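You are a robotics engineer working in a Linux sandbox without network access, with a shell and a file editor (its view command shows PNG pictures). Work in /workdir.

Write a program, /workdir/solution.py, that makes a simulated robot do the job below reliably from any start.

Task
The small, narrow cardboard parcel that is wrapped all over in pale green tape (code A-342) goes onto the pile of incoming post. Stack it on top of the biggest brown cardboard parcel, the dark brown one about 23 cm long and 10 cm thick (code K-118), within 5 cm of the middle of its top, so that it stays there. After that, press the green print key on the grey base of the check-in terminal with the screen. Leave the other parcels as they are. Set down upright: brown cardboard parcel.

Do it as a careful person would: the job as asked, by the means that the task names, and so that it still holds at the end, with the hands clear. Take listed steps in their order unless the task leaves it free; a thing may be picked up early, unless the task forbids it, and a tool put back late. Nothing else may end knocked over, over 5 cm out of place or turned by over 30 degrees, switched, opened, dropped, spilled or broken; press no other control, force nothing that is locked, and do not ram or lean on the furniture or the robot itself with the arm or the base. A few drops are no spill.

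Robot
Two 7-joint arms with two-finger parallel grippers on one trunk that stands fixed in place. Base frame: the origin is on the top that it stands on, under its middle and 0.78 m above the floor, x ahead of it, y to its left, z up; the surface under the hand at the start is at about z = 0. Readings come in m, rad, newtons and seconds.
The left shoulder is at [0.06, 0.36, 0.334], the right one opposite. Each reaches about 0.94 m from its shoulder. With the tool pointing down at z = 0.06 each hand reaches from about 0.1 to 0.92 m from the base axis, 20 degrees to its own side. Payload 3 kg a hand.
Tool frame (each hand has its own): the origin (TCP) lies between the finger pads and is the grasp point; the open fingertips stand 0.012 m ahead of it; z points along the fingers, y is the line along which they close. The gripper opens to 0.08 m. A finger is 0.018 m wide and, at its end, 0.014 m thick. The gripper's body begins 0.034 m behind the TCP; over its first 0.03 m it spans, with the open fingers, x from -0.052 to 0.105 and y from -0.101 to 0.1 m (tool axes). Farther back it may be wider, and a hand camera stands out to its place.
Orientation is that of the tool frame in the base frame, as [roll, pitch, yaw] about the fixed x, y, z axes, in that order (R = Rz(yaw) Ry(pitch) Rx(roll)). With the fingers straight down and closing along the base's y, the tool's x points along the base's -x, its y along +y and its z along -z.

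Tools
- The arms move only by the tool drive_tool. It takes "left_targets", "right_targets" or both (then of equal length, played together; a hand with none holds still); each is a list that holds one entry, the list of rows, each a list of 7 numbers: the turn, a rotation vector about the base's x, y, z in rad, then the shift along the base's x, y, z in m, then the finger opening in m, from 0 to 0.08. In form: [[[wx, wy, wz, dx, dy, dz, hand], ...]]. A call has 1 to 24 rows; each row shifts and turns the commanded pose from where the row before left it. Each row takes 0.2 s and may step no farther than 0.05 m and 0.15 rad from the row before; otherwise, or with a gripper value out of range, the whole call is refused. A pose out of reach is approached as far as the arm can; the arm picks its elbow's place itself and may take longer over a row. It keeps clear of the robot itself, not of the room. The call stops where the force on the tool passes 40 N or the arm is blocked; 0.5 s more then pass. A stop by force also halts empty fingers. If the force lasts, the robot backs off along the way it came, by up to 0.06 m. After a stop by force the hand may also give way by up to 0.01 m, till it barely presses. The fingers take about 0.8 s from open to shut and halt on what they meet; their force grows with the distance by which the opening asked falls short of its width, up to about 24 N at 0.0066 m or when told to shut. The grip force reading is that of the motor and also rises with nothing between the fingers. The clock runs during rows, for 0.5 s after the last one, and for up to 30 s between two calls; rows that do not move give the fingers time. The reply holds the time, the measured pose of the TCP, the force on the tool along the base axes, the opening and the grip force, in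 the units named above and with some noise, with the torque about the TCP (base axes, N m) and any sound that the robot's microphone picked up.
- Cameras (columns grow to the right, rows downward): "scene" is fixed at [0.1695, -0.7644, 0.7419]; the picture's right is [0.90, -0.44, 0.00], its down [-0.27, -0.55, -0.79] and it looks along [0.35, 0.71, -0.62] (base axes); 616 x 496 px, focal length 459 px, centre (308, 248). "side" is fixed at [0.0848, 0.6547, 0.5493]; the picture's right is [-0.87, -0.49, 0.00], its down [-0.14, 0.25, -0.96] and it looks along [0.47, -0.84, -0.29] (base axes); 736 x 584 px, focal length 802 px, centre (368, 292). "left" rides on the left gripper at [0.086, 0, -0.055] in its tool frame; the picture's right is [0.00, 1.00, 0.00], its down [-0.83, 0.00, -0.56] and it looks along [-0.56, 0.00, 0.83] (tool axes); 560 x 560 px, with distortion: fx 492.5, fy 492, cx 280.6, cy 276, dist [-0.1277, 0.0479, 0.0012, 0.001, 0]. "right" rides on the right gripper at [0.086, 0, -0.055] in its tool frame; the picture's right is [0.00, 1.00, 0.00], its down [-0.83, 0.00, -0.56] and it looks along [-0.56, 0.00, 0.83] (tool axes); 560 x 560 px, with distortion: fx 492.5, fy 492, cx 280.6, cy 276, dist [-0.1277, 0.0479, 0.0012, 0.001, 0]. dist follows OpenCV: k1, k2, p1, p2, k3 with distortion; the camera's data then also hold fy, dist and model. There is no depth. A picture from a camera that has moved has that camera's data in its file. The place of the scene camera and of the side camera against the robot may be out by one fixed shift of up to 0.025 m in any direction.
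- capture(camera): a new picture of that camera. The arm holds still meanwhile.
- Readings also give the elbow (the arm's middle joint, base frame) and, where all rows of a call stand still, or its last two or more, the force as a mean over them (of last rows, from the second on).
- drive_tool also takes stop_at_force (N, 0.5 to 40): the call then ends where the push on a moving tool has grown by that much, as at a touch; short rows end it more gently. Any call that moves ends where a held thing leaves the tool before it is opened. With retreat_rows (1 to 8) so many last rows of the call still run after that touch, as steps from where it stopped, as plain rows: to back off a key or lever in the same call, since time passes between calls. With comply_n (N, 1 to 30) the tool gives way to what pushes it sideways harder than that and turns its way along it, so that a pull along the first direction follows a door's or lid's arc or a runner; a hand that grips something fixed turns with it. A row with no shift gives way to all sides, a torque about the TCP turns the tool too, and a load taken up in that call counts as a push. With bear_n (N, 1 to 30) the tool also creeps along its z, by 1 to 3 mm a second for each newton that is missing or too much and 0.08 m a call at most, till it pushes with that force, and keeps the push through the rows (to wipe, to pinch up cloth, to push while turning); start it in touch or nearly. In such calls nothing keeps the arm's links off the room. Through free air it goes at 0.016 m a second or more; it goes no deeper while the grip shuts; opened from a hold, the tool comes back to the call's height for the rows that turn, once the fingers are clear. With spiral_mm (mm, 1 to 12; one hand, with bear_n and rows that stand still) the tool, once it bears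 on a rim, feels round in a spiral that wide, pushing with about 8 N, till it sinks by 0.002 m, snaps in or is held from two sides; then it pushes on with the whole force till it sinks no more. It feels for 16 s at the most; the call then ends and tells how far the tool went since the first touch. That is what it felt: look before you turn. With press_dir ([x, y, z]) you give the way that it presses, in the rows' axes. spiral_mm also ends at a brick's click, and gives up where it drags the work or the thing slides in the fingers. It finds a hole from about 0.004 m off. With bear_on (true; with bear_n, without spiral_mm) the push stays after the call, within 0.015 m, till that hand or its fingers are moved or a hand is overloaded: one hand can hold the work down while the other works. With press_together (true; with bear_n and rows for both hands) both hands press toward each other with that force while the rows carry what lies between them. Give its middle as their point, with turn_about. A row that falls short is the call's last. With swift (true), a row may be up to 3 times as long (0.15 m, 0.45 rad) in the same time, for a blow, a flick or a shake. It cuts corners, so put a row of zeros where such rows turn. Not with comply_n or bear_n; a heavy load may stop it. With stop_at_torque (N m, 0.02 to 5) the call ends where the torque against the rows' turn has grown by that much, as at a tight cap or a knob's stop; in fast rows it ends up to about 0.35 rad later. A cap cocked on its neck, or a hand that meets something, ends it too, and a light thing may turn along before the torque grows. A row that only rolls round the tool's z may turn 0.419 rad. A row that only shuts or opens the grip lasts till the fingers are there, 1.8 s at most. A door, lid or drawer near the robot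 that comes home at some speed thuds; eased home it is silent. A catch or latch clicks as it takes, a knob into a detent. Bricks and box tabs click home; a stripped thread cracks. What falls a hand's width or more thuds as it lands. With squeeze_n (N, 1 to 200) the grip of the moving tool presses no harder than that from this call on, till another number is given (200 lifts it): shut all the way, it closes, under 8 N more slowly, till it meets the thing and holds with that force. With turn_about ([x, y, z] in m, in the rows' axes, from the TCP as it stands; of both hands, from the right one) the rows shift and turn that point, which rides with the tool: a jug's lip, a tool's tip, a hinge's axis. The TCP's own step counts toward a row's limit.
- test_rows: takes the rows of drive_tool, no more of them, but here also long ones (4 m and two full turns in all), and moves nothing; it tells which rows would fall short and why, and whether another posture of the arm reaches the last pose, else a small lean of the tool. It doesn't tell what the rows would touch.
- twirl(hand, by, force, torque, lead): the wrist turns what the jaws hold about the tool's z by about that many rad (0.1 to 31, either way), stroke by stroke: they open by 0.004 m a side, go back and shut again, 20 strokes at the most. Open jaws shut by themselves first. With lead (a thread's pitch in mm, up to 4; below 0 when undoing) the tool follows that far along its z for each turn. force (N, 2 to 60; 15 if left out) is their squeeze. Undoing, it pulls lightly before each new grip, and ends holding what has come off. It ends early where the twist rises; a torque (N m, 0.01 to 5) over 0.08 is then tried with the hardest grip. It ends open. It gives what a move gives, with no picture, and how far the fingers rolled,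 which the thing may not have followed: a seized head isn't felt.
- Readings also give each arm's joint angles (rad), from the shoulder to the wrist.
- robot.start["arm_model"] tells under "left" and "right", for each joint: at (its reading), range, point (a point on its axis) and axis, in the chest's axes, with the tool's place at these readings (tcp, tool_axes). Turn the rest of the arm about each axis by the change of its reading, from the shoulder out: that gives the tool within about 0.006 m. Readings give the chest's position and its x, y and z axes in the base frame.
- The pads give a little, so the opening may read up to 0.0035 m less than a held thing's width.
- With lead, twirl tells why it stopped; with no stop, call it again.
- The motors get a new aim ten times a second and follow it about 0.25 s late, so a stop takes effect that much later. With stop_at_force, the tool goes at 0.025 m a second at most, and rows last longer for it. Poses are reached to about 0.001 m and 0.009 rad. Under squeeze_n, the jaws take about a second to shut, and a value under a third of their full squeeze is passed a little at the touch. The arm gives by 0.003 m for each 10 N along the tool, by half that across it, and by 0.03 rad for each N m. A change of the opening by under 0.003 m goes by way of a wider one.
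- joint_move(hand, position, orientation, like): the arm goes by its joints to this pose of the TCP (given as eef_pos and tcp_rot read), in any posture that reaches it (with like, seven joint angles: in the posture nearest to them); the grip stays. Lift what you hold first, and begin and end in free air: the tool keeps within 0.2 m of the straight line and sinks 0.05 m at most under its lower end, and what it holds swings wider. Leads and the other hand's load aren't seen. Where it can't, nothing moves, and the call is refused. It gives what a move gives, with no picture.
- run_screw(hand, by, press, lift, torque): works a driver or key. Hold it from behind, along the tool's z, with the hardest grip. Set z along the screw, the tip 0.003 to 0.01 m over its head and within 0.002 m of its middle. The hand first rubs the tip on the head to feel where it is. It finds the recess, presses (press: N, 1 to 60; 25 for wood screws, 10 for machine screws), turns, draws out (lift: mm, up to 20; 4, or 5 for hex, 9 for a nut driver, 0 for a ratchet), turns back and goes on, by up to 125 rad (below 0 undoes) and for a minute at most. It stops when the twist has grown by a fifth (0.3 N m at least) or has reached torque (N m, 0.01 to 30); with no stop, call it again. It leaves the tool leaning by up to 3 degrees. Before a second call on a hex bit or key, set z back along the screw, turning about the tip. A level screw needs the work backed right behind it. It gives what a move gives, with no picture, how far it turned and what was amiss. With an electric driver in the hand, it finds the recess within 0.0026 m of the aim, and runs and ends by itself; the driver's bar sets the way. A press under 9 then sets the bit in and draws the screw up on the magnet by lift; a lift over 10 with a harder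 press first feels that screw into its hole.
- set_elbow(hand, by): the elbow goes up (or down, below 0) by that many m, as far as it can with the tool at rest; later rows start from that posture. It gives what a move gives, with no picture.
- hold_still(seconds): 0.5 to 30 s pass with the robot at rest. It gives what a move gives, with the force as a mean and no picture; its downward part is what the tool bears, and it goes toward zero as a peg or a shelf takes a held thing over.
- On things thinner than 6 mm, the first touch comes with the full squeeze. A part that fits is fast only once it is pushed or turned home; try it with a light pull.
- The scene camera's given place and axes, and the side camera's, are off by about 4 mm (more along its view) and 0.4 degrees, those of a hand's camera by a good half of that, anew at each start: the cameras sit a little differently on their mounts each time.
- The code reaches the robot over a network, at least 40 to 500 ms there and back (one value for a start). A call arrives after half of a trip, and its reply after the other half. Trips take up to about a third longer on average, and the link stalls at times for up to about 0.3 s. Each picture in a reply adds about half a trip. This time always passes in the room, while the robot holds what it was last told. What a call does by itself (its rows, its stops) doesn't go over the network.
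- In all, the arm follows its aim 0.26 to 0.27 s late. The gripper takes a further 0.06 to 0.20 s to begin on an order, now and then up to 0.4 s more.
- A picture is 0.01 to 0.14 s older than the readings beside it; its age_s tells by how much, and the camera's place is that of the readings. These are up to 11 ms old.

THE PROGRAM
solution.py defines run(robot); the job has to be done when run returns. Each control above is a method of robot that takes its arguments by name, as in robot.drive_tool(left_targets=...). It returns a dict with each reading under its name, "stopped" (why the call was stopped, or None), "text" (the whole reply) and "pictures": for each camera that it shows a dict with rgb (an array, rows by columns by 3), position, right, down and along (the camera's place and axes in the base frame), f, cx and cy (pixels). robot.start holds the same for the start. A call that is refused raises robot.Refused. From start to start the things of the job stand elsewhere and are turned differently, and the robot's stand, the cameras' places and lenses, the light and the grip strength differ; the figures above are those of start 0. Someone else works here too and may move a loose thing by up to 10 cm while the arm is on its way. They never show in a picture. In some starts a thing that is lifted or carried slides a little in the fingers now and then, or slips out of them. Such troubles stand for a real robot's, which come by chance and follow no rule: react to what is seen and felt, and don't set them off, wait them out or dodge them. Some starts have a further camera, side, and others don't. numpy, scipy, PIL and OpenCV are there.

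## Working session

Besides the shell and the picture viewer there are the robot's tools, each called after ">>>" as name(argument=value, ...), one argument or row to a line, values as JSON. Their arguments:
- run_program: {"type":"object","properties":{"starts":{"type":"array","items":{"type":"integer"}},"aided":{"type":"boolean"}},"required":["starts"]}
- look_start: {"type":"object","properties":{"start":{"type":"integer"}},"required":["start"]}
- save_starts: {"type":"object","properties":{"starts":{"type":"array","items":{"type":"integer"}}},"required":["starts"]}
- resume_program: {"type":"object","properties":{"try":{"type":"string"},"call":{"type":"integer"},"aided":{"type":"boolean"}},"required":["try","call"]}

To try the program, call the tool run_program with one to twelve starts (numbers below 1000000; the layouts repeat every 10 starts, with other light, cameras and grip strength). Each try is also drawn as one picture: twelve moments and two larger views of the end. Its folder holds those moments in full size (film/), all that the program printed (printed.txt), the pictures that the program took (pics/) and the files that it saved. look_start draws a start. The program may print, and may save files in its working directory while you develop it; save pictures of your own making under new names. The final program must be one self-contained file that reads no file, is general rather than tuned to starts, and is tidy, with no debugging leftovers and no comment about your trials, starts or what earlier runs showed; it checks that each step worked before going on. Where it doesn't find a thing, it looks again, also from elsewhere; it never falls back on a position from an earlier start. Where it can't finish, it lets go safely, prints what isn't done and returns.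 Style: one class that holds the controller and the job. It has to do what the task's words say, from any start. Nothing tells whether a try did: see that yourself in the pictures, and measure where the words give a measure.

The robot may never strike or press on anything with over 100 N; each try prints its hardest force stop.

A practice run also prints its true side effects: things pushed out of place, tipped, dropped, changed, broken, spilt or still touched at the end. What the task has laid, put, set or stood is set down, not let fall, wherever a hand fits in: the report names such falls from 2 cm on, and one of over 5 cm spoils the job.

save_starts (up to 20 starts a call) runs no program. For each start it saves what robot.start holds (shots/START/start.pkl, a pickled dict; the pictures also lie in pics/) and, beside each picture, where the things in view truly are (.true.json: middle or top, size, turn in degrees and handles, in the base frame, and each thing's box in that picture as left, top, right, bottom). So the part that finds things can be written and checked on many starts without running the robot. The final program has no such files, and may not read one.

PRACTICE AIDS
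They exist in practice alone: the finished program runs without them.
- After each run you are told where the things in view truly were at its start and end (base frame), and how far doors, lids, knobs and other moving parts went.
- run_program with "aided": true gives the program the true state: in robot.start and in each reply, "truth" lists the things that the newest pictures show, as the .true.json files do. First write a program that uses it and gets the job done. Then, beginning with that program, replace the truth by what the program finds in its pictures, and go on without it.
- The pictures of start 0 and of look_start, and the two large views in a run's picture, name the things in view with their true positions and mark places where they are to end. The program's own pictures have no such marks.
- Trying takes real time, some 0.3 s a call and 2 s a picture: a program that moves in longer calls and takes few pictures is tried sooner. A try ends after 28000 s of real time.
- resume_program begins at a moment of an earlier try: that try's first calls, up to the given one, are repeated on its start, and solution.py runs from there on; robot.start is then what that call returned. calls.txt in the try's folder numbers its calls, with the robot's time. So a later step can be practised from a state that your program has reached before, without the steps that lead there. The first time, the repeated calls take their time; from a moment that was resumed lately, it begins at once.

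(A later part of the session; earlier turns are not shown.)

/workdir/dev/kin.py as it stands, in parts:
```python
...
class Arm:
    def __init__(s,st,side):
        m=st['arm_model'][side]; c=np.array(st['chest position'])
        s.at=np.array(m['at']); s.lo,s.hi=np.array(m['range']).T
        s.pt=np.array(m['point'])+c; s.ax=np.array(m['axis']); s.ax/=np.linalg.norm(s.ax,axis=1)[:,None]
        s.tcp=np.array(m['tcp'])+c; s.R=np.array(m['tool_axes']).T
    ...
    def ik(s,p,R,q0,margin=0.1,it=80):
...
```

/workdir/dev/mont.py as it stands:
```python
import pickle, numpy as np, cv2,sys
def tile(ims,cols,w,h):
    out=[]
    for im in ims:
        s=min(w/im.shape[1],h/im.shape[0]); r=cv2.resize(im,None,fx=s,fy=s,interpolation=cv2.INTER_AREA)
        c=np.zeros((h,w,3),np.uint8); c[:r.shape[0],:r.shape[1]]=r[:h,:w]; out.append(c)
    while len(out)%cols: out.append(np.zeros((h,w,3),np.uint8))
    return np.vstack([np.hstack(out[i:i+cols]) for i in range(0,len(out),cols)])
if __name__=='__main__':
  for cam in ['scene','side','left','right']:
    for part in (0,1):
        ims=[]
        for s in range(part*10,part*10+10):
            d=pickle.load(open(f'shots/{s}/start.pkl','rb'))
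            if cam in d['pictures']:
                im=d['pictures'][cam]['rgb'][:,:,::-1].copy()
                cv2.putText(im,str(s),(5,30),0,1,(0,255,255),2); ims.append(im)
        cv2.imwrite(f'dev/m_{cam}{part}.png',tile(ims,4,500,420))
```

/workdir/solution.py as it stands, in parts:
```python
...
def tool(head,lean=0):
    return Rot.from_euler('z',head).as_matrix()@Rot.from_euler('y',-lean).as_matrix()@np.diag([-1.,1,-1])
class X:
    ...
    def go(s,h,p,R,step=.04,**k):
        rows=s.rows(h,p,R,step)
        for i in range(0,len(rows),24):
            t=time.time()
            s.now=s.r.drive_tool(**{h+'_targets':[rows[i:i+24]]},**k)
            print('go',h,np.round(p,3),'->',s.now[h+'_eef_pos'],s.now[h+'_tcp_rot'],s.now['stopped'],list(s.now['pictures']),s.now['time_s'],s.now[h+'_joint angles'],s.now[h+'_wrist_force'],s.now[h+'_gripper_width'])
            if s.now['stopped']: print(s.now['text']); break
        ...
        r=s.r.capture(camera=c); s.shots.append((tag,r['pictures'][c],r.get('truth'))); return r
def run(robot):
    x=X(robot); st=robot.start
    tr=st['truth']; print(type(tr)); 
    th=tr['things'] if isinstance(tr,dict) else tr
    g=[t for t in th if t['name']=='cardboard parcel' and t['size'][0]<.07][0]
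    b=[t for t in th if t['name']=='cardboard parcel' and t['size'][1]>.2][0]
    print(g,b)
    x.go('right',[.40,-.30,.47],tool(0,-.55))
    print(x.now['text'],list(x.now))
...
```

>>> run_program(
  starts=[3],
  aided=true,
)

```text
start 3: the program ran to its end; ended at 58 s after 49 calls; force stops 1, the hardest at 40 N; side effects: none; picture: runs/002_start3/film.png
truly, at the start (base frame, m): cardboard parcel middle [0.327, -0.303, 0.036], turned -102.0 degrees; cardboard parcel middle [0.607, 0.227, 0.196], turned -105.0 degrees; print key middle [0.532, -0.145, 0.049], slid to -0.0 (shut 0.0, open 0.003); large padded mailer middle [0.584, 0.254, 0.122], turned -95.0 degrees; padded mailer middle [0.609, 0.222, 0.118], turned -95.0 degrees; dark mailing bag middle [0.52, 0.306, 0.087], turned -74.0 degrees; parcel terminal plug middle [0.77, -0.38, 0.16], turned -90.0 degrees; mode dial middle [0.548, -0.262, 0.054], turned to -40.0 degrees (shut -40.0, open 40.0)
truly, at the end (base frame, m): cardboard parcel middle [0.608, 0.224, 0.273], turned -105.0 degrees; cardboard parcel middle [0.607, 0.227, 0.196], turned -105.0 degrees; print key middle [0.532, -0.145, 0.049], slid to -0.0 (shut 0.0, open 0.003); undo key middle [0.532, -0.192, 0.049], slid to -0.0 (shut 0.0, open 0.003); terminal power switch middle [0.536, -0.08, 0.048], turned to 12.0 degrees (shut -12.0, open 12.0); mode dial middle [0.548, -0.262, 0.054], turned to -40.0 degrees (shut -40.0, open 40.0); scanner plug middle [0.635, -0.085, 0.069], turned -90.0 degrees; large padded mailer middle [0.584, 0.254, 0.122], turned -95.0 degrees; scanner cord middle [0.33, 0.025, 0.01]; padded mailer middle [0.609, 0.222, 0.118], turned -95.0 degrees; dark mailing bag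 middle [0.52, 0.306, 0.087], turned -74.0 degrees; parcel terminal plug middle [0.77, -0.38, 0.16], turned -90.0 degrees
truly, parts that move: print key slides from 0 (shut) to 3 (open) mm: -0 at the start, -0 to 2.7 on the way, -0 at the end; mode dial turns from -40 (shut) to 40 (open) degrees: -40 at the start, -40 to -40 on the way, -40 at the end; terminal power switch turns from -12 (shut) to 12 (open) degrees: 12 at the start, 12 to 12 on the way, 12 at the end; undo key slides from 0 (shut) to 3 (open) mm: -0 at the start, -0 to -0 on the way, -0 at the end; feed key slides from 0 (shut) to 3 (open) mm: -0 at the start, -0 to -0 on the way, -0 at the end; printer lid turns from 0 (shut) to 105 (open) degrees: -0 at the start, -0 to -0 on the way, -0 at the end
 0.2266, 0.4976] [3.141, -0.195, -3.14] None [] 41.1 [0.145, -0.335, 0.127, 1.967, 0.093, 1.696, 0.267] [-0.1, 0.5, -0.4] 0.0799
go right [ 0.42 -0.3   0.5 ] -> [0.4204, -0.2996, 0.4957] [3.14, -0.002, 3.138] None [] 44.8 [0.054, -0.602, 0.08, 2.225, 0.047, 1.52, 0.12] [0.3, 0.6, 0.4] 0.0799
go right [ 0.472 -0.145  0.25 ] -> [0.4707, -0.144, 0.2522] [-3.138, 0.002, -3.138] None [] 47.0 [0.136, -0.148, 0.347, 2.454, 0.065, 0.829, 0.433] [-0.6, -0.5, 0.3] 0.0799
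go right [ 0.512 -0.145  0.15 ] -> [0.5111, -0.1452, 0.1506] [-3.141, -0.002, -3.138] None [] 48.6 [0.115, 0.169, 0.321, 2.398, -0.093, 0.588, 0.506] [0.1, 0.6, 0.4] 0.0799
go right [ 0.532 -0.145  0.085] -> [0.5343, -0.1464, 0.0859] [3.136, 0.0, 3.138] None [] 50.3 [0.143, 0.374, 0.258, 2.321, -0.195, 0.464, 0.562] [-0.3, -0.2, 0.4] 0.0001
go right [ 0.532 -0.145  0.05 ] -> [0.5336, -0.1453, 0.0628] [-3.14, 0.0, 3.138] stopped in row 15 (right hand): the force on the tool passed its limit at 40 N (the readings are from after the stop); the commanded pose is now the measured one [] 53.9 [0.173, 0.431, 0.225, 2.309, -0.234, 0.422, 0.597] [-0.7, -0.1, 2.3] 0.0002
time_s: 53.9
left_eef_pos: [0.4499, 0.2266, 0.4976]
left_tcp_rot: [3.142, -0.199, -3.14]
left_wrist_force: [-0.7, -0.7, -0.2]
left_ft_torque: [0.01, 0.0, -0.02]
left_gripper_width: 0.0799
left_finger_force: 0.2
left_joint angles: [0.147, -0.332, 0.126, 1.963, 0.093, 1.7, 0.265]
left_elbow: [0.0323, 0.355, 0.6599]
right_eef_pos: [0.5336, -0.1453, 0.0628]
right_tcp_rot: [-3.14, 0.0, 3.138]
right_wrist_force: [-0.7, -0.1, 2.3]
right_ft_torque: [0.03, 0.01, -0.02]
right_gripper_width: 0.0002
right_finger_force: 0.4
right_joint angles: [0.173, 0.431, 0.225, 2.309, -0.234, 0.422, 0.597]
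right_elbow: [0.262, -0.3068, 0.589]
right joints allow a turn about the tool's z of: [2.443, -4.887]
chest position: [-0.0001, 0.0001, 0.3339]
chest axes: [[1.0, 0.0, 0.0], [0.0, 1.0, 0.0], [0.0, 0.0, 1.0]]
heard: click, click, click, click
stops so far: 1, the hardest at 40 N
stopped in row 15 (right hand): the force on the tool passed its limit at 40 N (the readings are from after the stop); the commanded pose is now the measured one
go right [ 0.532 -0.145  0.1  ] -> [0.5327, -0.1455, 0.0985] [-3.14, 0.002, 3.138] None [] 55.0 [0.148, 0.339, 0.26, 2.328, -0.187, 0.492, 0.564] [-0.2, 0.3, -0.3] 0.0001
go right [ 0.432 -0.145  0.35 ] -> [0.4299, -0.1464, 0.349] [3.14, 0.0, -3.138] None [] 57.1 [0.175, -0.4, 0.321, 2.423, 0.14, 1.103, 0.405] [0.1, 0.0, 0.2] 0.0001
```

```bash
cd /workdir; ls runs runs/002_start3 runs/002_start3/*/ | head -70; cut -c1-330 runs/002_start3/printed.txt | grep -v '^right_\|^chest\|^left_j\|^left_el' | head -80; cat runs/002_start3/calls.txt | cut -c1-120 | head -12
```

```text
runs:
002_start3

runs/002_start3:
calls.txt
film
film.png
pics
printed.txt
shots.pkl
solution.py

runs/002_start3/film/:
00_0s.png
01_8s.png
02_13s.png
03_14s.png
04_20s.png
05_26s.png
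06_39s.png
07_45s.png
08_50s.png
09_57s.png
10_57s.png
11_58s.png

runs/002_start3/pics/:
000_left.json
000_left.png
000_right.json
000_right.png
000_scene.json
000_scene.png
000_side.json
000_side.png
002_right.json
002_right.png
004_left.json
004_left.png
006_left.json
006_left.png
010_right.json
010_right.png
014_left.json
014_left.png
015_scene.json
015_scene.png
017_left.json
017_left.png
019_left.json
019_left.png
022_left.json
022_left.png
024_left.json
024_left.png
026_left.json
026_left.png
031_left.json
031_left.png
034_left.json
034_left.png
036_left.json
036_left.png
037_side.json
037_side.png
042_left.json
042_left.png
046_right.json
046_right.png
048_right.json
<class 'list'>
{'name': 'cardboard parcel', 'centre': [0.327, -0.303, 0.036], 'size': [0.067, 0.135, 0.071], 'yaw': -102.0, 'tilt': 0, 'foot_top_z': [0.0, 0.071]} {'name': 'cardboard parcel', 'centre': [0.607, 0.227, 0.196], 'size': [0.169, 0.235, 0.084], 'yaw': -105.0, 'tilt': 3, 'foot_top_z': [0.148, 0.244]}
go right [ 0.4  -0.3   0.47] -> [0.3994, -0.2996, 0.4708] [-3.14, -0.544, 3.138] None [] 1.7 [0.086, -0.305, 0.037, 2.004, 0.079, 1.983, 0.133] [0.4, -0.1, -0.1] 0.0799
time_s: 1.7
left_eef_pos: [0.5143, 0.1873, 0.4664]
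left_tcp_rot: [-3.141, 0.0, -3.142]
left_wrist_force: [0.6, 0.7, -0.6]
left_ft_torque: [-0.01, -0.01, 0.0]
left_gripper_width: 0.0798
left_finger_force: 0.1
right joints allow a turn about the tool's z of: [2.094, -5.236]
taken ['stopped', 'text', 'taken', 'truth', 'pictures']
go left [0.45 0.18 0.5 ] -> [0.4518, 0.1803, 0.4998] [3.138, -0.196, -3.14] None [] 3.0 [0.223, -0.279, 0.145, 1.909, 0.105, 1.695, 0.363] [0.1, 0.0, 0.6] 0.0798
go left [0.45 0.28 0.5 ] -> [0.4485, 0.2799, 0.5007] [-3.136, -0.201, 3.14] None [] 4.5 [0.154, -0.368, 0.023, 1.993, 0.049, 1.716, 0.175] [-1.2, 0.1, -0.2] 0.0798
{'stopped': None, 'text': 'left hand would fall short: row 1, 2 (row 1: the arm would meet the other arm; short by 0.166 m and 0.0 rad; no clear posture reaches the last pose from here)', 'left hand would fall short': 'row 1, 2 (row 1: the arm would meet the other arm; short by 0.166 m and 0.0 rad; no clear posture reaches the l
go right [ 0.33 -0.78  0.55] -> [0.3267, -0.78, 0.5478] [-3.14, -0.005, 2.143] None [] 8.3 [-0.37, -0.195, -0.555, 1.696, -0.103, 1.618, 0.077] [0.5, 0.3, 0.2] 0.0799
go left [0.35 0.   0.42] -> [0.3477, 0.0031, 0.4188] [-3.138, -0.004, 3.037] None [] 10.9 [0.358, -0.363, 0.464, 2.187, 0.173, 1.286, 0.644] [0.2, 0.0, 0.2] 0.0798
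go left [ 0.327 -0.263  0.25 ] -> [0.3281, -0.266, 0.25] [-3.14, 0.0, 2.932] None [] 13.4 [0.67, 0.56, 0.607, 1.602, -0.347, 1.089, 1.159] [-1.2, -0.2, 0.5] 0.0798
go left [ 0.327 -0.303  0.17 ] -> [0.3272, -0.304, 0.1695] [3.138, 0.001, 2.934] None [] 15.1 [0.784, 0.766, 0.531, 1.468, -0.428, 1.026, 1.21] [-0.1, 0.1, -0.4] 0.0798
go left [ 0.327 -0.303  0.11 ] -> [0.3269, -0.3009, 0.1096] [3.138, 0.003, 2.936] None [] 16.4 [0.805, 0.843, 0.489, 1.491, -0.461, 0.923, 1.229] [0.6, 0.2, 0.4] 0.0798
go left [ 0.327 -0.303  0.045] -> [0.3278, -0.3038, 0.047] [-3.142, -0.005, 2.925] None [] 19.9 [0.836, 0.963, 0.447, 1.44, -0.485, 0.852, 1.223] [-0.6, 0.7, 0.5] 0.0798
time_s: 21.7
left_eef_pos: [0.328, -0.3038, 0.0471]
left_tcp_rot: [-3.135, -0.003, 2.925]
left_wrist_force: [-0.8, 0.3, 0.0]
left_mean force: [0.06, 0.13, 0.17]
left_ft_torque: [-0.01, 0.0, -0.04]
left_gripper_width: 0.0668
left_finger_force: 43.3
left joints allow a turn about the tool's z of: [5.061, -1.396]
go left [ 0.327 -0.303  0.2  ] -> [0.3253, -0.303, 0.1997] [3.14, -0.002, 2.934] None [] 24.0 [0.775, 0.723, 0.546, 1.463, -0.4, 1.072, 1.194] [-0.5, 0.0, -1.8] 0.0668
time_s: 25.9
left_eef_pos: [0.3251, -0.3033, 0.1996]
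left_tcp_rot: [3.141, -0.002, 2.934]
left_wrist_force: [-0.6, -0.6, -1.6]
left_mean force: [0.0, 0.08, -1.9]
left_ft_torque: [-0.02, 0.01, 0.01]
left_gripper_width: 0.0668
left_finger_force: 43.6
go left [ 0.35 -0.1   0.38] -> [0.3533, -0.0979, 0.3801] [3.138, 0.003, 2.934] None [] 27.9 [0.386, -0.054, 0.607, 1.997, 0.028, 1.189, 0.771] [-0.3, -0.7, -1.9] 0.0668
go left [0.45  0.227 0.4  ] -> [0.447, 0.2275, 0.4019] [-3.14, 0.003, 2.881] None [] 30.6 [0.185, -0.475, 0.124, 2.367, 0.061, 1.244, 0.017] [0.2, 0.2, -2.5] 0.0668
go left [0.607 0.227 0.33 ] -> [0.6078, 0.2252, 0.3277] [-3.14, -0.005, 2.882] None [] 32.5 [0.14, 0.058, 0.103, 2.009, -0.003, 1.082, -0.016] [0.8, 0.3, -1.9] 0.0668
go left [0.607 0.227 0.26 ] -> [0.6085, 0.2251, 0.2875] [3.142, 0.004, 2.882] stopped in row 12 (left hand): the force on the tool changed by as much as was asked; the commanded pose now lies on the row's line, as far along as the tool got [] 35.8 [0.141, 0.096, 0.103, 2.07, -0.01, 0.974, -0.01] [-0.1, 0.3, -1.4] 0.0668
time_s: 35.8
left_eef_pos: [0.6085, 0.2251, 0.2875]
left_tcp_rot: [3.142, 0.004, 2.882]
left_wrist_force: [-0.1, 0.3, -1.4]
left_ft_torque: [0.02, 0.04, 0.03]
left_gripper_width: 0.0668
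left_finger_force: 43.5
left joints allow a turn about the tool's z of: [3.665, -2.094]
stopped in row 12 (left hand): the force on the tool changed by as much as was asked; the commanded pose now lies on the row's line, as far along as the tool got
time_s: 37.3
left_eef_pos: [0.6085, 0.225, 0.2878]
left_tcp_rot: [-3.14, 0.004, 2.882]
left_wrist_force: [-0.5, -0.9, 0.7]
left_mean force: [-0.18, -0.31, -0.58]
left_ft_torque: [0.01, 0.0, 0.03]
left_gripper_width: 0.0799
left_finger_force: 0.0
left joints allow a turn about the tool's z of: [3.665, -2.094]
go left [0.607 0.227 0.42 ] -> [0.6062, 0.2274, 0.4208] [3.136, -0.004, 2.881] None [] 39.4 [0.138, 0.0, 0.103, 1.838, -0.007, 1.307, -0.019] [1.0, -0.6, -0.4] 0.0799
go left [0.45  0.227 0.5  ] -> [0.4497, 0.2266, 0.4976] [3.141, -0.195, -3.14] None [] 41.1 [0.145, -0.335, 0.127, 1.967, 0.093, 1.696, 0.267] [-0.1, 0.5, -0.4] 0.0799
go right [ 0.42 -0.3   0.5 ] -> [0.4204, -0.2996, 0.4957] [3.14, -0.002, 3.138] None [] 44.8 [0.054, -0.602, 0.08, 2.225, 0.047, 1.52, 0.12] [0.3, 0.6, 0.4] 0.0799
go right [ 0.472 -0.145  0.25 ] -> [0.4707, -0.144, 0.2522] [-3.138, 0.002, -3.138] None [] 47.0 [0.136, -0.148, 0.347, 2.454, 0.065, 0.829, 0.433] [-0.6, -0.5, 0.3] 0.0799
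go right [ 0.512 -0.145  0.15 ] -> [0.5111, -0.1452, 0.1506] [-3.141, -0.002, -3.138] None [] 48.6 [0.115, 0.169, 0.321, 2.398, -0.093, 0.588, 0.506] [0.1, 0.6, 0.4] 0.0799
go right [ 0.532 -0.145  0.085] -> [0.5343, -0.1464, 0.0859] [3.136, 0.0, 3.138] None [] 50.3 [0.143, 0.374, 0.258, 2.321, -0.195, 0.464, 0.562] [-0.3, -0.2, 0.4] 0.0001
go right [ 0.532 -0.145  0.05 ] -> [0.5336, -0.1453, 0.0628] [-3.14, 0.0, 3.138] stopped in row 15 (right hand): the force on the tool passed its limit at 40 N (the readings are from after the stop); the commanded pose is now the measured one [] 53.9 [0.173, 0.431, 0.225, 2.309, -0.234, 0.422, 0.597] [-0.7, -0.1, 2.3] 0.0002
time_s: 53.9
left_eef_pos: [0.4499, 0.2266, 0.4976]
left_tcp_rot: [3.142, -0.199, -3.14]
left_wrist_force: [-0.7, -0.7, -0.2]
left_ft_torque: [0.01, 0.0, -0.02]
left_gripper_width: 0.0799
left_finger_force: 0.2
right joints allow a turn about the tool's z of: [2.443, -4.887]
heard: click, click, click, click
stops so far: 1, the hardest at 40 N
stopped in row 15 (right hand): the force on the tool passed its limit at 40 N (the readings are from after the stop); the commanded pose is now the measured one
go right [ 0.532 -0.145  0.1  ] -> [0.5327, -0.1455, 0.0985] [-3.14, 0.002, 3.138] None [] 55.0 [0.148, 0.339, 0.26, 2.328, -0.187, 0.492, 0.564] [-0.2, 0.3, -0.3] 0.0001
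1 1.7 s drive_tool
2 1.9 s capture
3 3.0 s drive_tool
4 3.1 s capture
5 4.5 s drive_tool
6 4.6 s capture
7 4.9 s test_rows
8 8.3 s drive_tool
9 8.4 s capture
10 10.9 s drive_tool
11 13.4 s drive_tool
12 13.5 s capture
```

View /workdir/runs/002_start3/film.png

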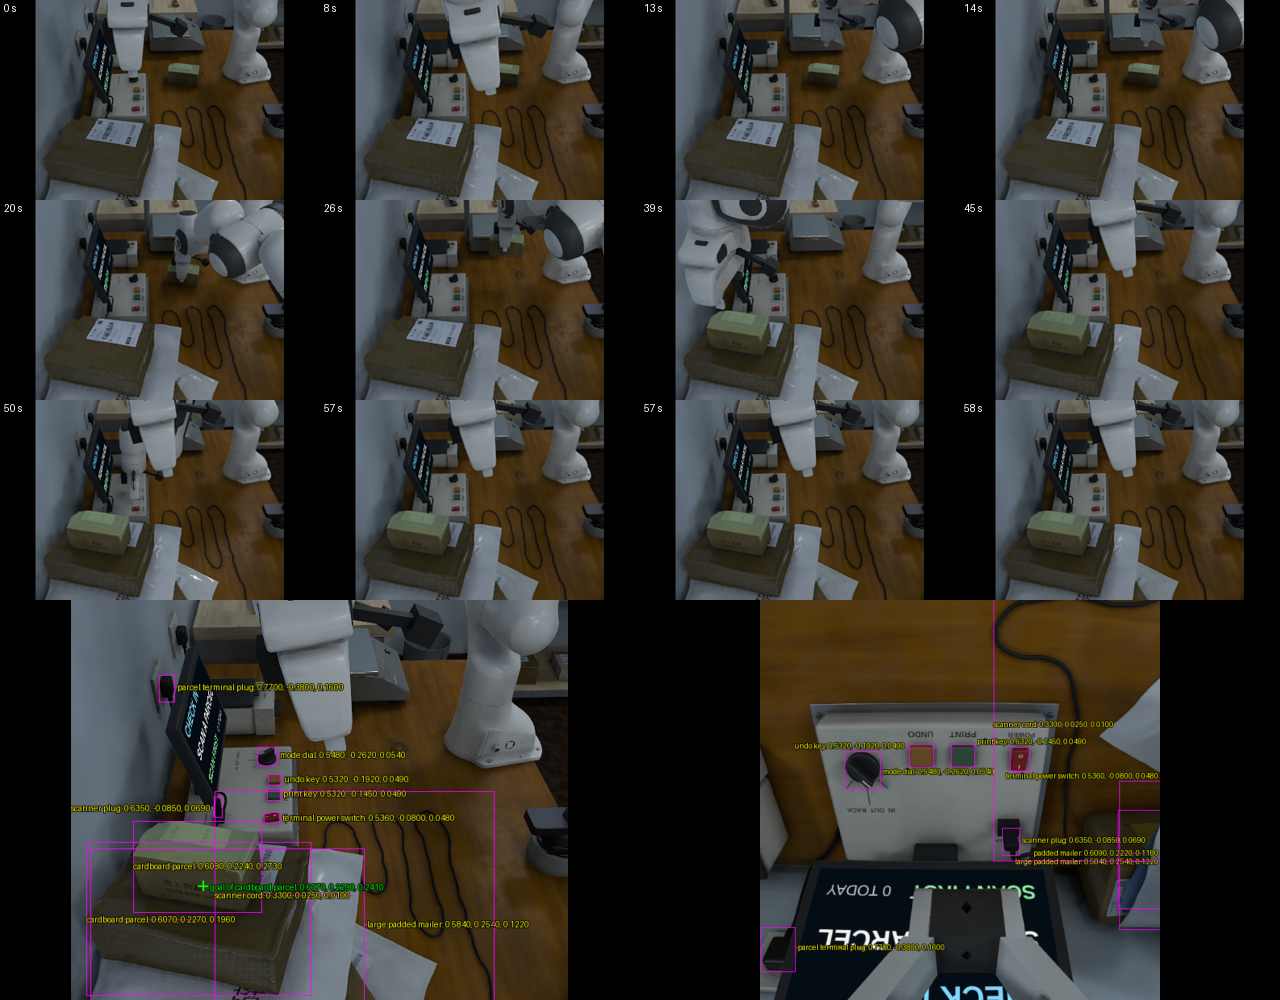

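```bash
cd /workdir; cat > dev/show.py <<'E'
import sys,glob,cv2,os
sys.path.insert(0,'dev')
from mont import tile
d=sys.argv[1]; cols=int(sys.argv[2]); w=int(sys.argv[3])
fs=sorted(glob.glob(d+'/pics/*.png'))
if len(sys.argv)>4: fs=[f for f in fs if any(os.path.basename(f).startswith(k) or k in os.path.basename(f)[3:] for k in sys.argv[4:])]
else: fs=[f for f in fs if not os.path.basename(f).startswith('000')]
ims=[]
for f in fs:
    im=cv2.imread(f); cv2.putText(im,os.path.basename(f)[:-4],(5,25),0,.8,(0,255,255),2); ims.append(im)
cv2.imwrite('dev/v.png',tile(ims,cols,w,w))
E
python3 dev/show.py runs/002_start3 5 400 002 004 010 014 017 019 022 024 026 031 034 036 042 046 048
```

```text
(no output)
```

View /workdir/dev/v.png

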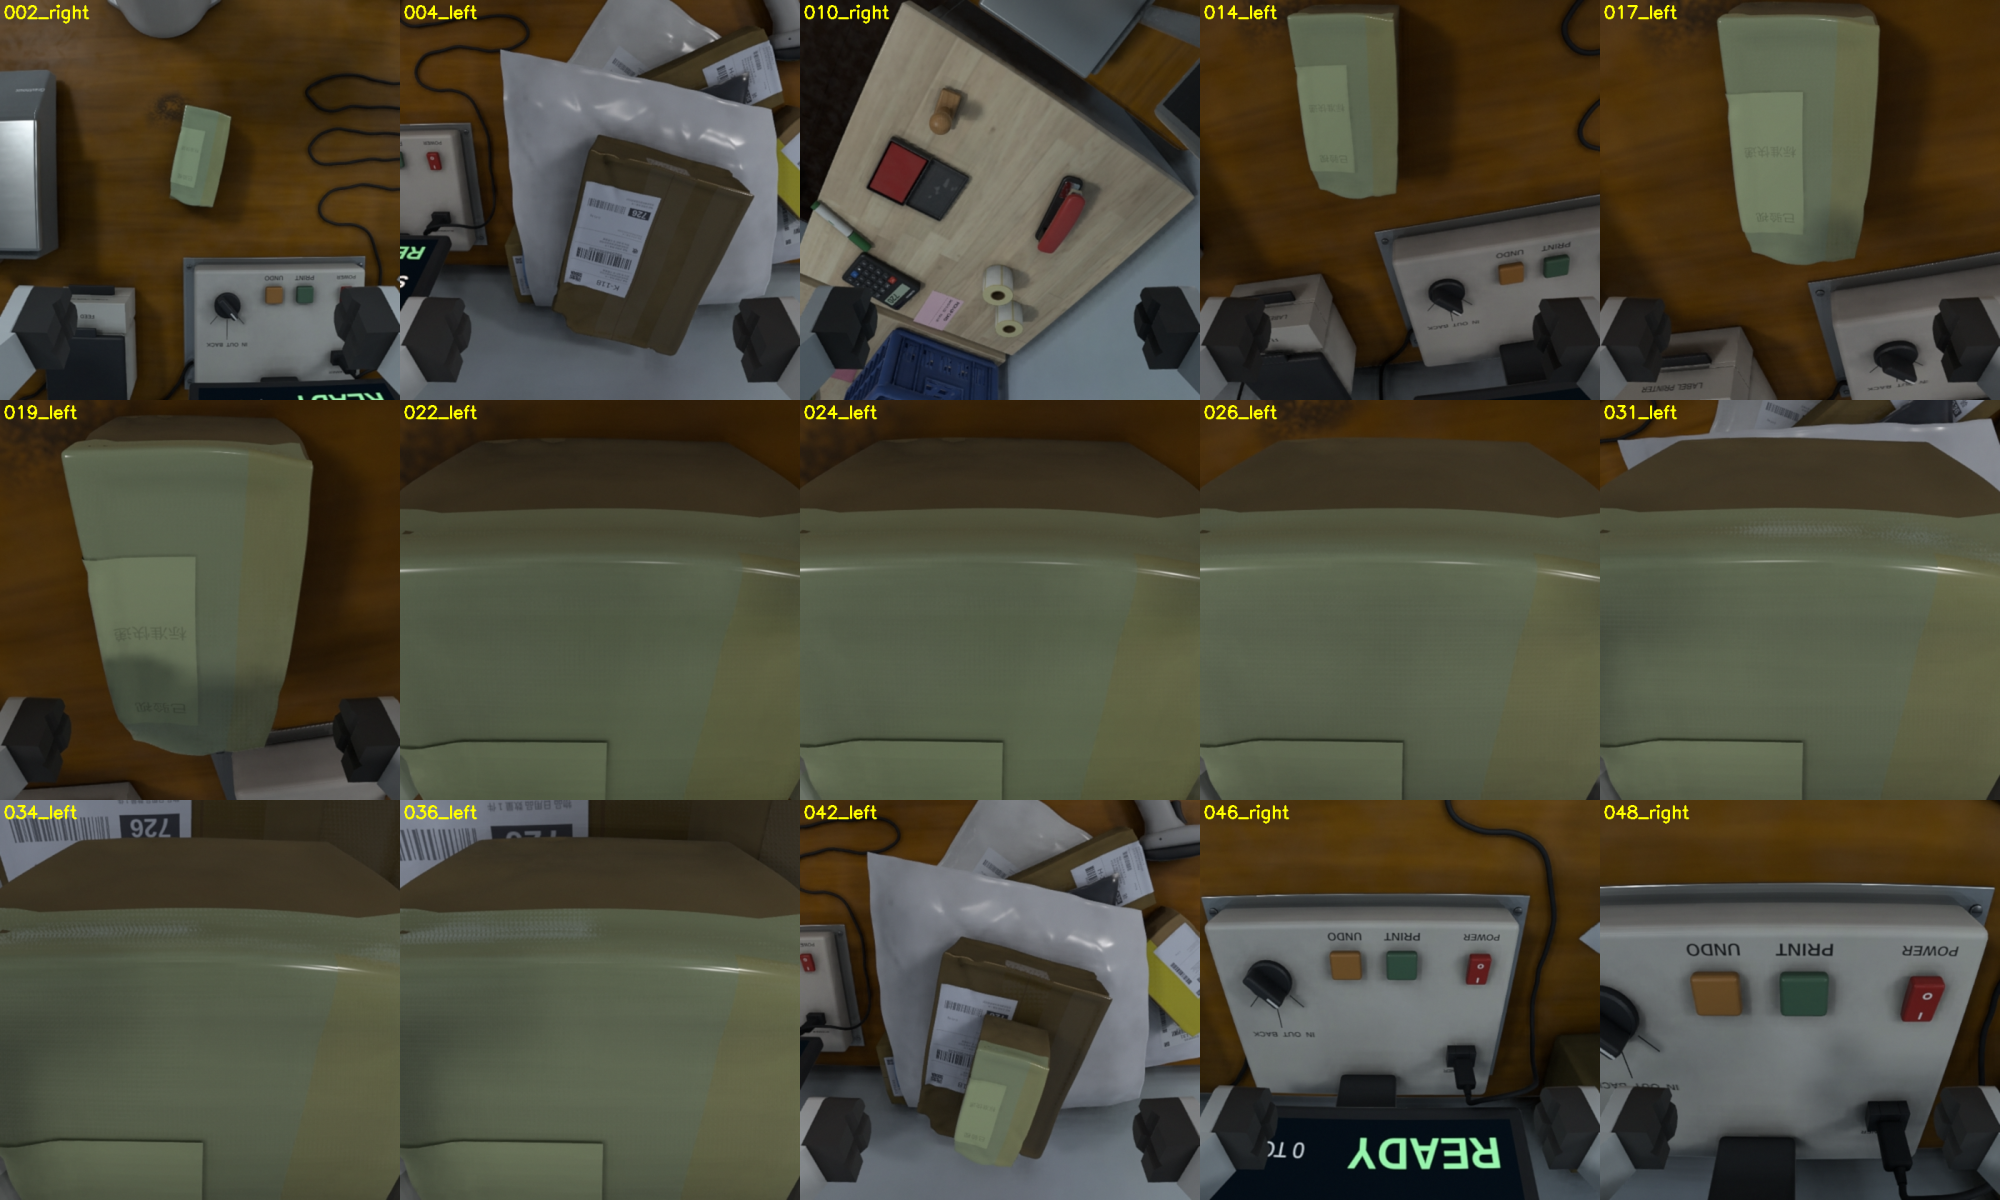

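```bash
cd /workdir; tail -14 runs/002_start3/calls.txt; python3 - <<'E'
s=open('solution.py').read()
head=s[:s.index('def run(robot)')]
open('dev/xhead.py','w').write(head)
open('solution.py','w').write(head+'''
def heard(r): return [l for l in r['text'].split('\\n') if 'heard' in l or 'stop' in l]
def run(robot):
    x=X(robot); x.grip['right']=0
    D=tool(0,0); k=[.532,-.145]
    x.go('right',[*k,.072],D,step=.005)
    for i in range(16):
        x.now=r=robot.drive_tool(right_targets=[[[0,0,0,0,0,-.001,0]]+[[0,0,0,0,0,0,0]]*2])
        print(r['right_eef_pos'],r.get('right_mean force'),heard(r))
        if r['right_mean force'][2]>7 or r['stopped']: break
    x.go('right',[*k,.072],D,step=.005); print(heard(x.now))
    for step,f in((.001,4),(.0005,4),(.001,6)):
        x.go('right',[*k,.070],D,step=.005)
        x.now=r=robot.drive_tool(right_targets=[[[0,0,0,0,0,-step,0]]*24],stop_at_force=f)
        print('PRESS',step,f,r['right_eef_pos'],r['right_wrist_force'],heard(r))
        x.go('right',[*k,.072],D,step=.005); print(heard(x.now))
    for f in(5,8):
        x.go('right',[*k,.069],D,step=.005)
        x.now=r=robot.drive_tool(right_targets=[[[0,0,0,0,0,0,0]]*10],bear_n=f)
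        print('BEAR',f,r['right_eef_pos'],r['right_wrist_force'],heard(r))
        x.go('right',[*k,.072],D,step=.005); print(heard(x.now))
''')
E
```

```text
36 41.3 s capture
37 44.8 s drive_tool
38 47.0 s drive_tool
39 47.2 s capture
40 48.6 s drive_tool
41 48.7 s capture
42 50.3 s drive_tool
43 50.4 s capture
44 53.9 s drive_tool
45 54.1 s capture
46 55.0 s drive_tool
47 57.1 s drive_tool
48 57.2 s capture
49 57.5 s capture
```

>>> resume_program(
  try="002_start3",
  call=42,
)

```text
start 3: the program ran to its end; ended at 94 s after 29 calls; force stops 0; side effects: none; picture: runs/003_start3/film.png
truly, at the start (base frame, m): cardboard parcel middle [0.327, -0.303, 0.036], turned -102.0 degrees; cardboard parcel middle [0.607, 0.227, 0.196], turned -105.0 degrees; print key middle [0.532, -0.145, 0.049], slid to -0.0 (shut 0.0, open 0.003); large padded mailer middle [0.584, 0.254, 0.122], turned -95.0 degrees; padded mailer middle [0.609, 0.222, 0.118], turned -95.0 degrees; dark mailing bag middle [0.52, 0.306, 0.087], turned -74.0 degrees; parcel terminal plug middle [0.77, -0.38, 0.16], turned -90.0 degrees; mode dial middle [0.548, -0.262, 0.054], turned to -40.0 degrees (shut -40.0, open 40.0)
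truly, at the end (base frame, m): cardboard parcel middle [0.607, 0.224, 0.273], turned -105.0 degrees; cardboard parcel middle [0.607, 0.227, 0.196], turned -105.0 degrees; print key middle [0.532, -0.145, 0.049], slid to -0.0 (shut 0.0, open 0.003); undo key middle [0.532, -0.192, 0.049], slid to -0.0 (shut 0.0, open 0.003); terminal power switch middle [0.536, -0.08, 0.048], turned to 12.0 degrees (shut -12.0, open 12.0); scanner plug middle [0.635, -0.085, 0.069], turned -90.0 degrees; mode dial middle [0.548, -0.262, 0.054], turned to -40.0 degrees (shut -40.0, open 40.0); scanner cord middle [0.33, 0.025, 0.01]; cardboard parcel middle [0.702, 0.115, 0.056], turned -86.0 degrees; label printer middle [0.61, -0.47, 0.039], turned -90.0 degrees; parcel terminal plug middle [0.77, -0.38, 0.16], turned -90.0 degrees; printer lid middle [0.639, -0.47, 0.085], turned to -0.0 degrees (shut 0.0, open 105.0); feed key middle [0.555, -0.5, 0.08], slid to -0.0 (shut 0.0, open 0.003); padded mailer middle [0.446, 0.21, 0.007], turned -118.0 degrees; padded mailer middle [0.609, 0.222, 0.118], turned -95.0 degrees; large padded mailer middle [0.584, 0.254, 0.122], turned -95.0 degrees
truly, parts that move: print key slides from 0 (shut) to 3 (open) mm: -0 at the start, -0 to 3 on the way, -0 at the end; mode dial turns from -40 (shut) to 40 (open) degrees: -40 at the start, -40 to -40 on the way, -40 at the end; terminal power switch turns from -12 (shut) to 12 (open) degrees: 12 at the start, 12 to 12 on the way, 12 at the end; undo key slides from 0 (shut) to 3 (open) mm: -0 at the start, -0 to -0 on the way, -0 at the end; feed key slides from 0 (shut) to 3 (open) mm: -0 at the start, -0 to -0 on the way, -0 at the end; printer lid turns from 0 (shut) to 105 (open) degrees: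 -0 at the start, -0 to -0 on the way, -0 at the end
1, -0.1447, 0.0697] [3.14, 0.0, -3.14] None [] 70.2 [0.168, 0.412, 0.236, 2.318, -0.222, 0.431, 0.583] [0.8, 0.4, -0.1] 0.0
PRESS 0.001 4 [0.5327, -0.1447, 0.0635] [0.7, 0.3, 2.2] ['heard: click', "stopped in row 11 (right hand): the force on the tool changed by as much as was asked; the commanded pose now lies on the row's line, as far along as the tool got"]
go right [ 0.532 -0.145  0.072] -> [0.5325, -0.1453, 0.0701] [3.14, 0.0, -3.14] None [] 74.1 [0.166, 0.41, 0.234, 2.318, -0.22, 0.431, 0.581] [0.2, 0.4, 0.8] 0.0
[]
go right [ 0.532 -0.145  0.07 ] -> [0.5317, -0.145, 0.0712] [-3.135, 0.0, -3.14] None [] 74.9 [0.175, 0.407, 0.229, 2.318, -0.229, 0.44, 0.592] [0.2, -0.1, -1.4] 0.0
PRESS 0.0005 4 [0.5316, -0.1435, 0.0633] [-0.4, -0.2, 1.7] ['heard: click', "stopped in row 19 (right hand): the force on the tool changed by as much as was asked; the commanded pose now lies on the row's line, as far along as the tool got"]
go right [ 0.532 -0.145  0.072] -> [0.5318, -0.1465, 0.0727] [3.138, 0.002, 3.135] None [] 80.5 [0.166, 0.401, 0.234, 2.325, -0.213, 0.433, 0.583] [-0.5, -0.9, -0.1] 0.0
[]
go right [ 0.532 -0.145  0.07 ] -> [0.5317, -0.1454, 0.0692] [-3.135, 0.0, -3.14] None [] 81.4 [0.176, 0.41, 0.227, 2.318, -0.229, 0.435, 0.59] [0.1, 0.0, 0.4] 0.0
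PRESS 0.001 6 [0.5327, -0.1444, 0.0635] [0.7, -0.1, 2.7] ['heard: click, click', "stopped in row 10 (right hand): the force on the tool changed by as much as was asked; the commanded pose now lies on the row's line, as far along as the tool got"]
go right [ 0.532 -0.145  0.072] -> [0.5307, -0.146, 0.0704] [3.138, -0.007, -3.14] None [] 85.1 [0.161, 0.407, 0.239, 2.321, -0.209, 0.438, 0.571] [0.2, -0.4, -0.1] 0.0
[]
go right [ 0.532 -0.145  0.069] -> [0.5329, -0.1446, 0.0694] [3.138, 0.002, -3.14] None [] 85.9 [0.169, 0.412, 0.232, 2.318, -0.218, 0.429, 0.579] [-0.3, 0.1, 1.6] 0.0
BEAR 5 [0.5328, -0.145, 0.063] [-1.2, -0.3, 5.7] ['heard: click']
go right [ 0.532 -0.145  0.072] -> [0.5317, -0.1445, 0.0696] [-3.136, 0.002, -3.14] None [] 89.8 [0.18, 0.41, 0.223, 2.318, -0.227, 0.433, 0.59] [0.2, 0.8, 0.3] 0.0
[]
go right [ 0.532 -0.145  0.069] -> [0.5326, -0.1449, 0.0691] [3.138, 0.002, 3.134] None [] 90.7 [0.173, 0.412, 0.229, 2.318, -0.215, 0.428, 0.586] [-0.1, 0.2, -0.3] 0.0
BEAR 8 [0.5327, -0.1454, 0.0627] [-2.6, -1.5, 7.4] ['heard: click']
go right [ 0.532 -0.145  0.072] -> [0.5326, -0.1452, 0.0695] [3.14, 0.002, -3.14] None [] 94.4 [0.171, 0.412, 0.23, 2.318, -0.216, 0.429, 0.578] [-0.2, 0.2, 0.6] 0.0
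[]
```

```bash
cd /workdir; head -14 runs/003_start3/printed.txt | cut -c1-200
```

```text
go right [ 0.532 -0.145  0.072] -> [0.5318, -0.1446, 0.0705] [3.14, 0.0, -3.14] None [] 51.9 [0.166, 0.408, 0.237, 2.318, -0.222, 0.433, 0.583] [-0.7, 0.3, -0.3] 0.0
[0.5322, -0.1444, 0.0695] [-0.03, -0.11, -0.1] []
[0.533, -0.1444, 0.0685] [-0.22, 0.11, 0.01] []
[0.533, -0.1444, 0.0685] [-0.06, -0.07, -0.06] []
[0.5329, -0.1445, 0.0669] [0.1, -0.13, 0.32] []
[0.5331, -0.1445, 0.0661] [0.33, 0.22, -0.08] []
[0.5331, -0.1445, 0.0655] [0.18, 0.12, 1.13] []
[0.5331, -0.1445, 0.0654] [0.58, 0.07, 0.87] []
[0.5326, -0.1443, 0.0645] [0.77, -0.08, 1.14] []
[0.5324, -0.1446, 0.0632] [-0.01, -0.21, 2.48] ['heard: click']
[0.5324, -0.1446, 0.0629] [-0.15, -0.18, 2.4] []
[0.5324, -0.1446, 0.0629] [-1.54, -0.77, 5.61] []
[0.5324, -0.1446, 0.0628] [-2.26, -1.18, 7.78] []
go right [ 0.532 -0.145  0.072] -> [0.532, -0.1456, 0.0681] [3.14, 0.0, -3.14] None [] 69.3 [0.166, 0.414, 0.234, 2.32, -0.223, 0.428, 0.583] [-0.2, 0.2, -0.3] 0.0
```

```bash
cd /workdir; cat > dev/aided1.py <<'E'
import numpy as np, pickle, time
from scipy.spatial.transform import Rotation as Rot
E
sed -n '/^def rodr/,/^if __name__/p' dev/kin.py | grep -v '^if __name__' >> dev/aided1.py
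cat >> dev/aided1.py <<'E'
def heard(r): return [l for l in r['text'].split('\n') if 'heard' in l]
class X:
    def __init__(s,r):
        s.r=r; s.now=r.start; s.grip={'left':.08,'right':.08}; s.shots=[]; s.att={'left':np.zeros(2),'right':np.zeros(2)}
        s.arm={h:Arm(r.start,h) for h in('left','right')}; s.g=s.b=None; s.k=None; s.upd(r.start)
    def upd(s,r):
        for t in r.get('truth') or []:
            if t['name']=='cardboard parcel' and abs(t['size'][0]-.067)<.002:
                if s.g and (np.linalg.norm(np.subtract(t['centre'],s.g['centre']))>.004 or abs(t['yaw']-s.g['yaw'])>2): print('   G now',t['centre'],t['yaw'],t['tilt'])
                s.g=t
            if t['name']=='cardboard parcel' and t['size'][1]>.2:
                if s.b and np.linalg.norm(np.subtract(t['centre'],s.b['centre']))>.004: print('   BROWN MOVED',t)
                s.b=t
            if t['name']=='print key': s.k=t
    def pose(s,h):
        return np.array(s.now[h+'_eef_pos']),Rot.from_euler('xyz',s.now[h+'_tcp_rot']).as_matrix()
    def go(s,h,p,head=None,lean=None,step=.04,**k):
        p0,R0=s.pose(h); a0=s.att[h]; a=np.array([a0[0] if head is None else head,a0[1] if lean is None else lean]); d=np.array(p)-p0
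        n=int(max(1,np.ceil(np.linalg.norm(d)/step),np.ceil(np.linalg.norm(a-a0)/.11)))
        rows=[]
        for i in range(1,n+1):
            R=tool(*(a0+(a-a0)*i/n)); rows.append([*map(float,Rot.from_matrix(R@R0.T).as_rotvec()),*map(float,d/n),s.grip[h]]); R0=R
        s.att[h]=a
        for i in range(0,len(rows),24):
            s.now=s.r.drive_tool(**{h+'_targets':[rows[i:i+24]]},**k)
            print('go',h[0],np.round(p,3),np.round(a,2),'err',np.round(1000*(s.now[h+'_eef_pos']-np.array(p))),s.now['time_s'],np.round(s.now[h+'_joint angles'],1),s.now[h+'_gripper_width'],heard(s.now),s.now['stopped'] or '')
            if s.now['stopped']: return False
        return True
    def cap(s,c,tag):
        r=s.r.capture(camera=c); s.upd(r); s.shots.append((tag,c,r['pictures'][c],r.get('truth'),{k:v for k,v in s.now.items() if k not in('pictures','truth','text','arm_model')})); return r
    def jaws(s,h,w):
        s.grip[h]=w; s.now=s.r.drive_tool(**{h+'_targets':[[[0,0,0,0,0,0,w]]]}); print('jaws',s.now[h+'_gripper_width'],heard(s.now))
    def plan(s):
        c=np.array(s.g['centre']); best=[]
        for h in('left','right'):
            A=s.arm[h]; az=np.arctan2(c[1]-A.pt[0][1],c[0]-A.pt[0][0])
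            for k in range(-2,3):
                hd=np.radians(s.g['yaw']+90)+k*np.pi
                if not -2.4<(hd-az)*(1 if h=='left' else -1)<1.8: continue
                for lean in(0,.2,-.2,.4,-.4):
                    q,e=A.ik(np.array([c[0],c[1],.05]),tool(hd,lean),A.at,margin=.06)
                    if e<1e-3 and q[3]>.7: best.append(((h=='right')*10+abs(hd-az)*.3+abs(lean)*2+(q[3]>2.9)*1,h,hd,lean))
        print('plan',sorted(best)[:1]); return min(best)[1:]
    def pick(s):
        for _ in range(3):
            h,hd,lean=s.plan(); c=np.array(s.g['centre']); u=np.array([np.cos(hd),np.sin(hd),0])
            if h=='left':
                if s.now['right_eef_pos'][1]>-.7: s.go('right',[.33,-.78,.55],1.3,0)
                if s.now['left_eef_pos'][1]>0: s.go('left',[.35,0,.42],hd/2,0)
            s.go(h,[c[0]-.03*u[0],c[1]-.03*u[1],.19],hd,lean); s.cap(h,'hover')
            if np.linalg.norm(s.g['centre']-c)>.004: continue
            s.go(h,[c[0],c[1],.11]); s.cap(h,'close')
            if np.linalg.norm(s.g['centre']-c)>.004: s.go(h,[c[0],c[1],.19]); continue
            s.go(h,[c[0],c[1],.048+abs(lean)*.015],step=.015,stop_at_force=8)
            s.jaws(h,0); s.cap(h,'grip')
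            return h,c
def run(robot):
    x=X(robot)
    try: job(x,robot)
    finally: pickle.dump(x.shots,open('shots.pkl','wb'))
def job(x,robot):
    x.go('right',[.42,-.30,.47],0,-.55); x.cap('right','survey')
    x.go('left',[.45,.17,.5],0,-.2); x.cap('left','pile')
    x.go('left',[.45,.28,.5],0,-.2); x.cap('left','pile')
    h,c=x.pick()
    if h=='right':
        x.go(h,[c[0],c[1],.09],step=.02); x.go(h,[.34,-.24,.09]); x.go(h,[.34,-.24,.03],step=.004,stop_at_force=3); x.jaws(h,.08); x.go(h,[.34,-.24,.2]);x.go(h,[.42,-.3,.47],0,-.55); x.cap(h,'survey')
        h,c=x.pick()
    B=np.array(x.b['centre'])
    def lost():
        if x.now['left_gripper_width']>.05: return False
        print('LOST'); x.cap('left','lost'); x.cap('scene','lost'); x.cap('right','lost'); return True
    for p,hd in(([c[0],c[1],.11],None),([.33,-.12,.13],None),([.36,.0,.33],-.3)):
        x.go('left',p,hd,step=.03)
        if lost(): return
    x.cap('left','held')
    x.go('left',[.40,B[1],.34]); 
    if lost(): return
    x.go('right',[.42,-.45,.52],1.0,0); x.go('right',[.48,-.13,.48],1.2,.1); x.cap('right','watch')
    x.go('left',[B[0],B[1],.33],step=.03)
    if lost(): return
    x.cap('right','over'); x.cap('left','held')
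    x.go('left',[B[0],B[1],.26],step=.004,stop_at_force=3)
    x.jaws('left',.08)
    x.go('left',[B[0],B[1],.42],step=.02)
    x.go('left',[.45,B[1],.50],0,-.2); x.cap('left','after'); x.cap('right','after')
    k=np.array(x.k['centre'])
    x.go('right',[k[0]-.10,k[1]-.05,.33],0,0); x.cap('right','key')
    x.go('right',[k[0]-.03,k[1]+.01,.16],0,0); x.cap('right','key')
E
cp dev/aided1.py solution.py
```

```text
(no output)
```

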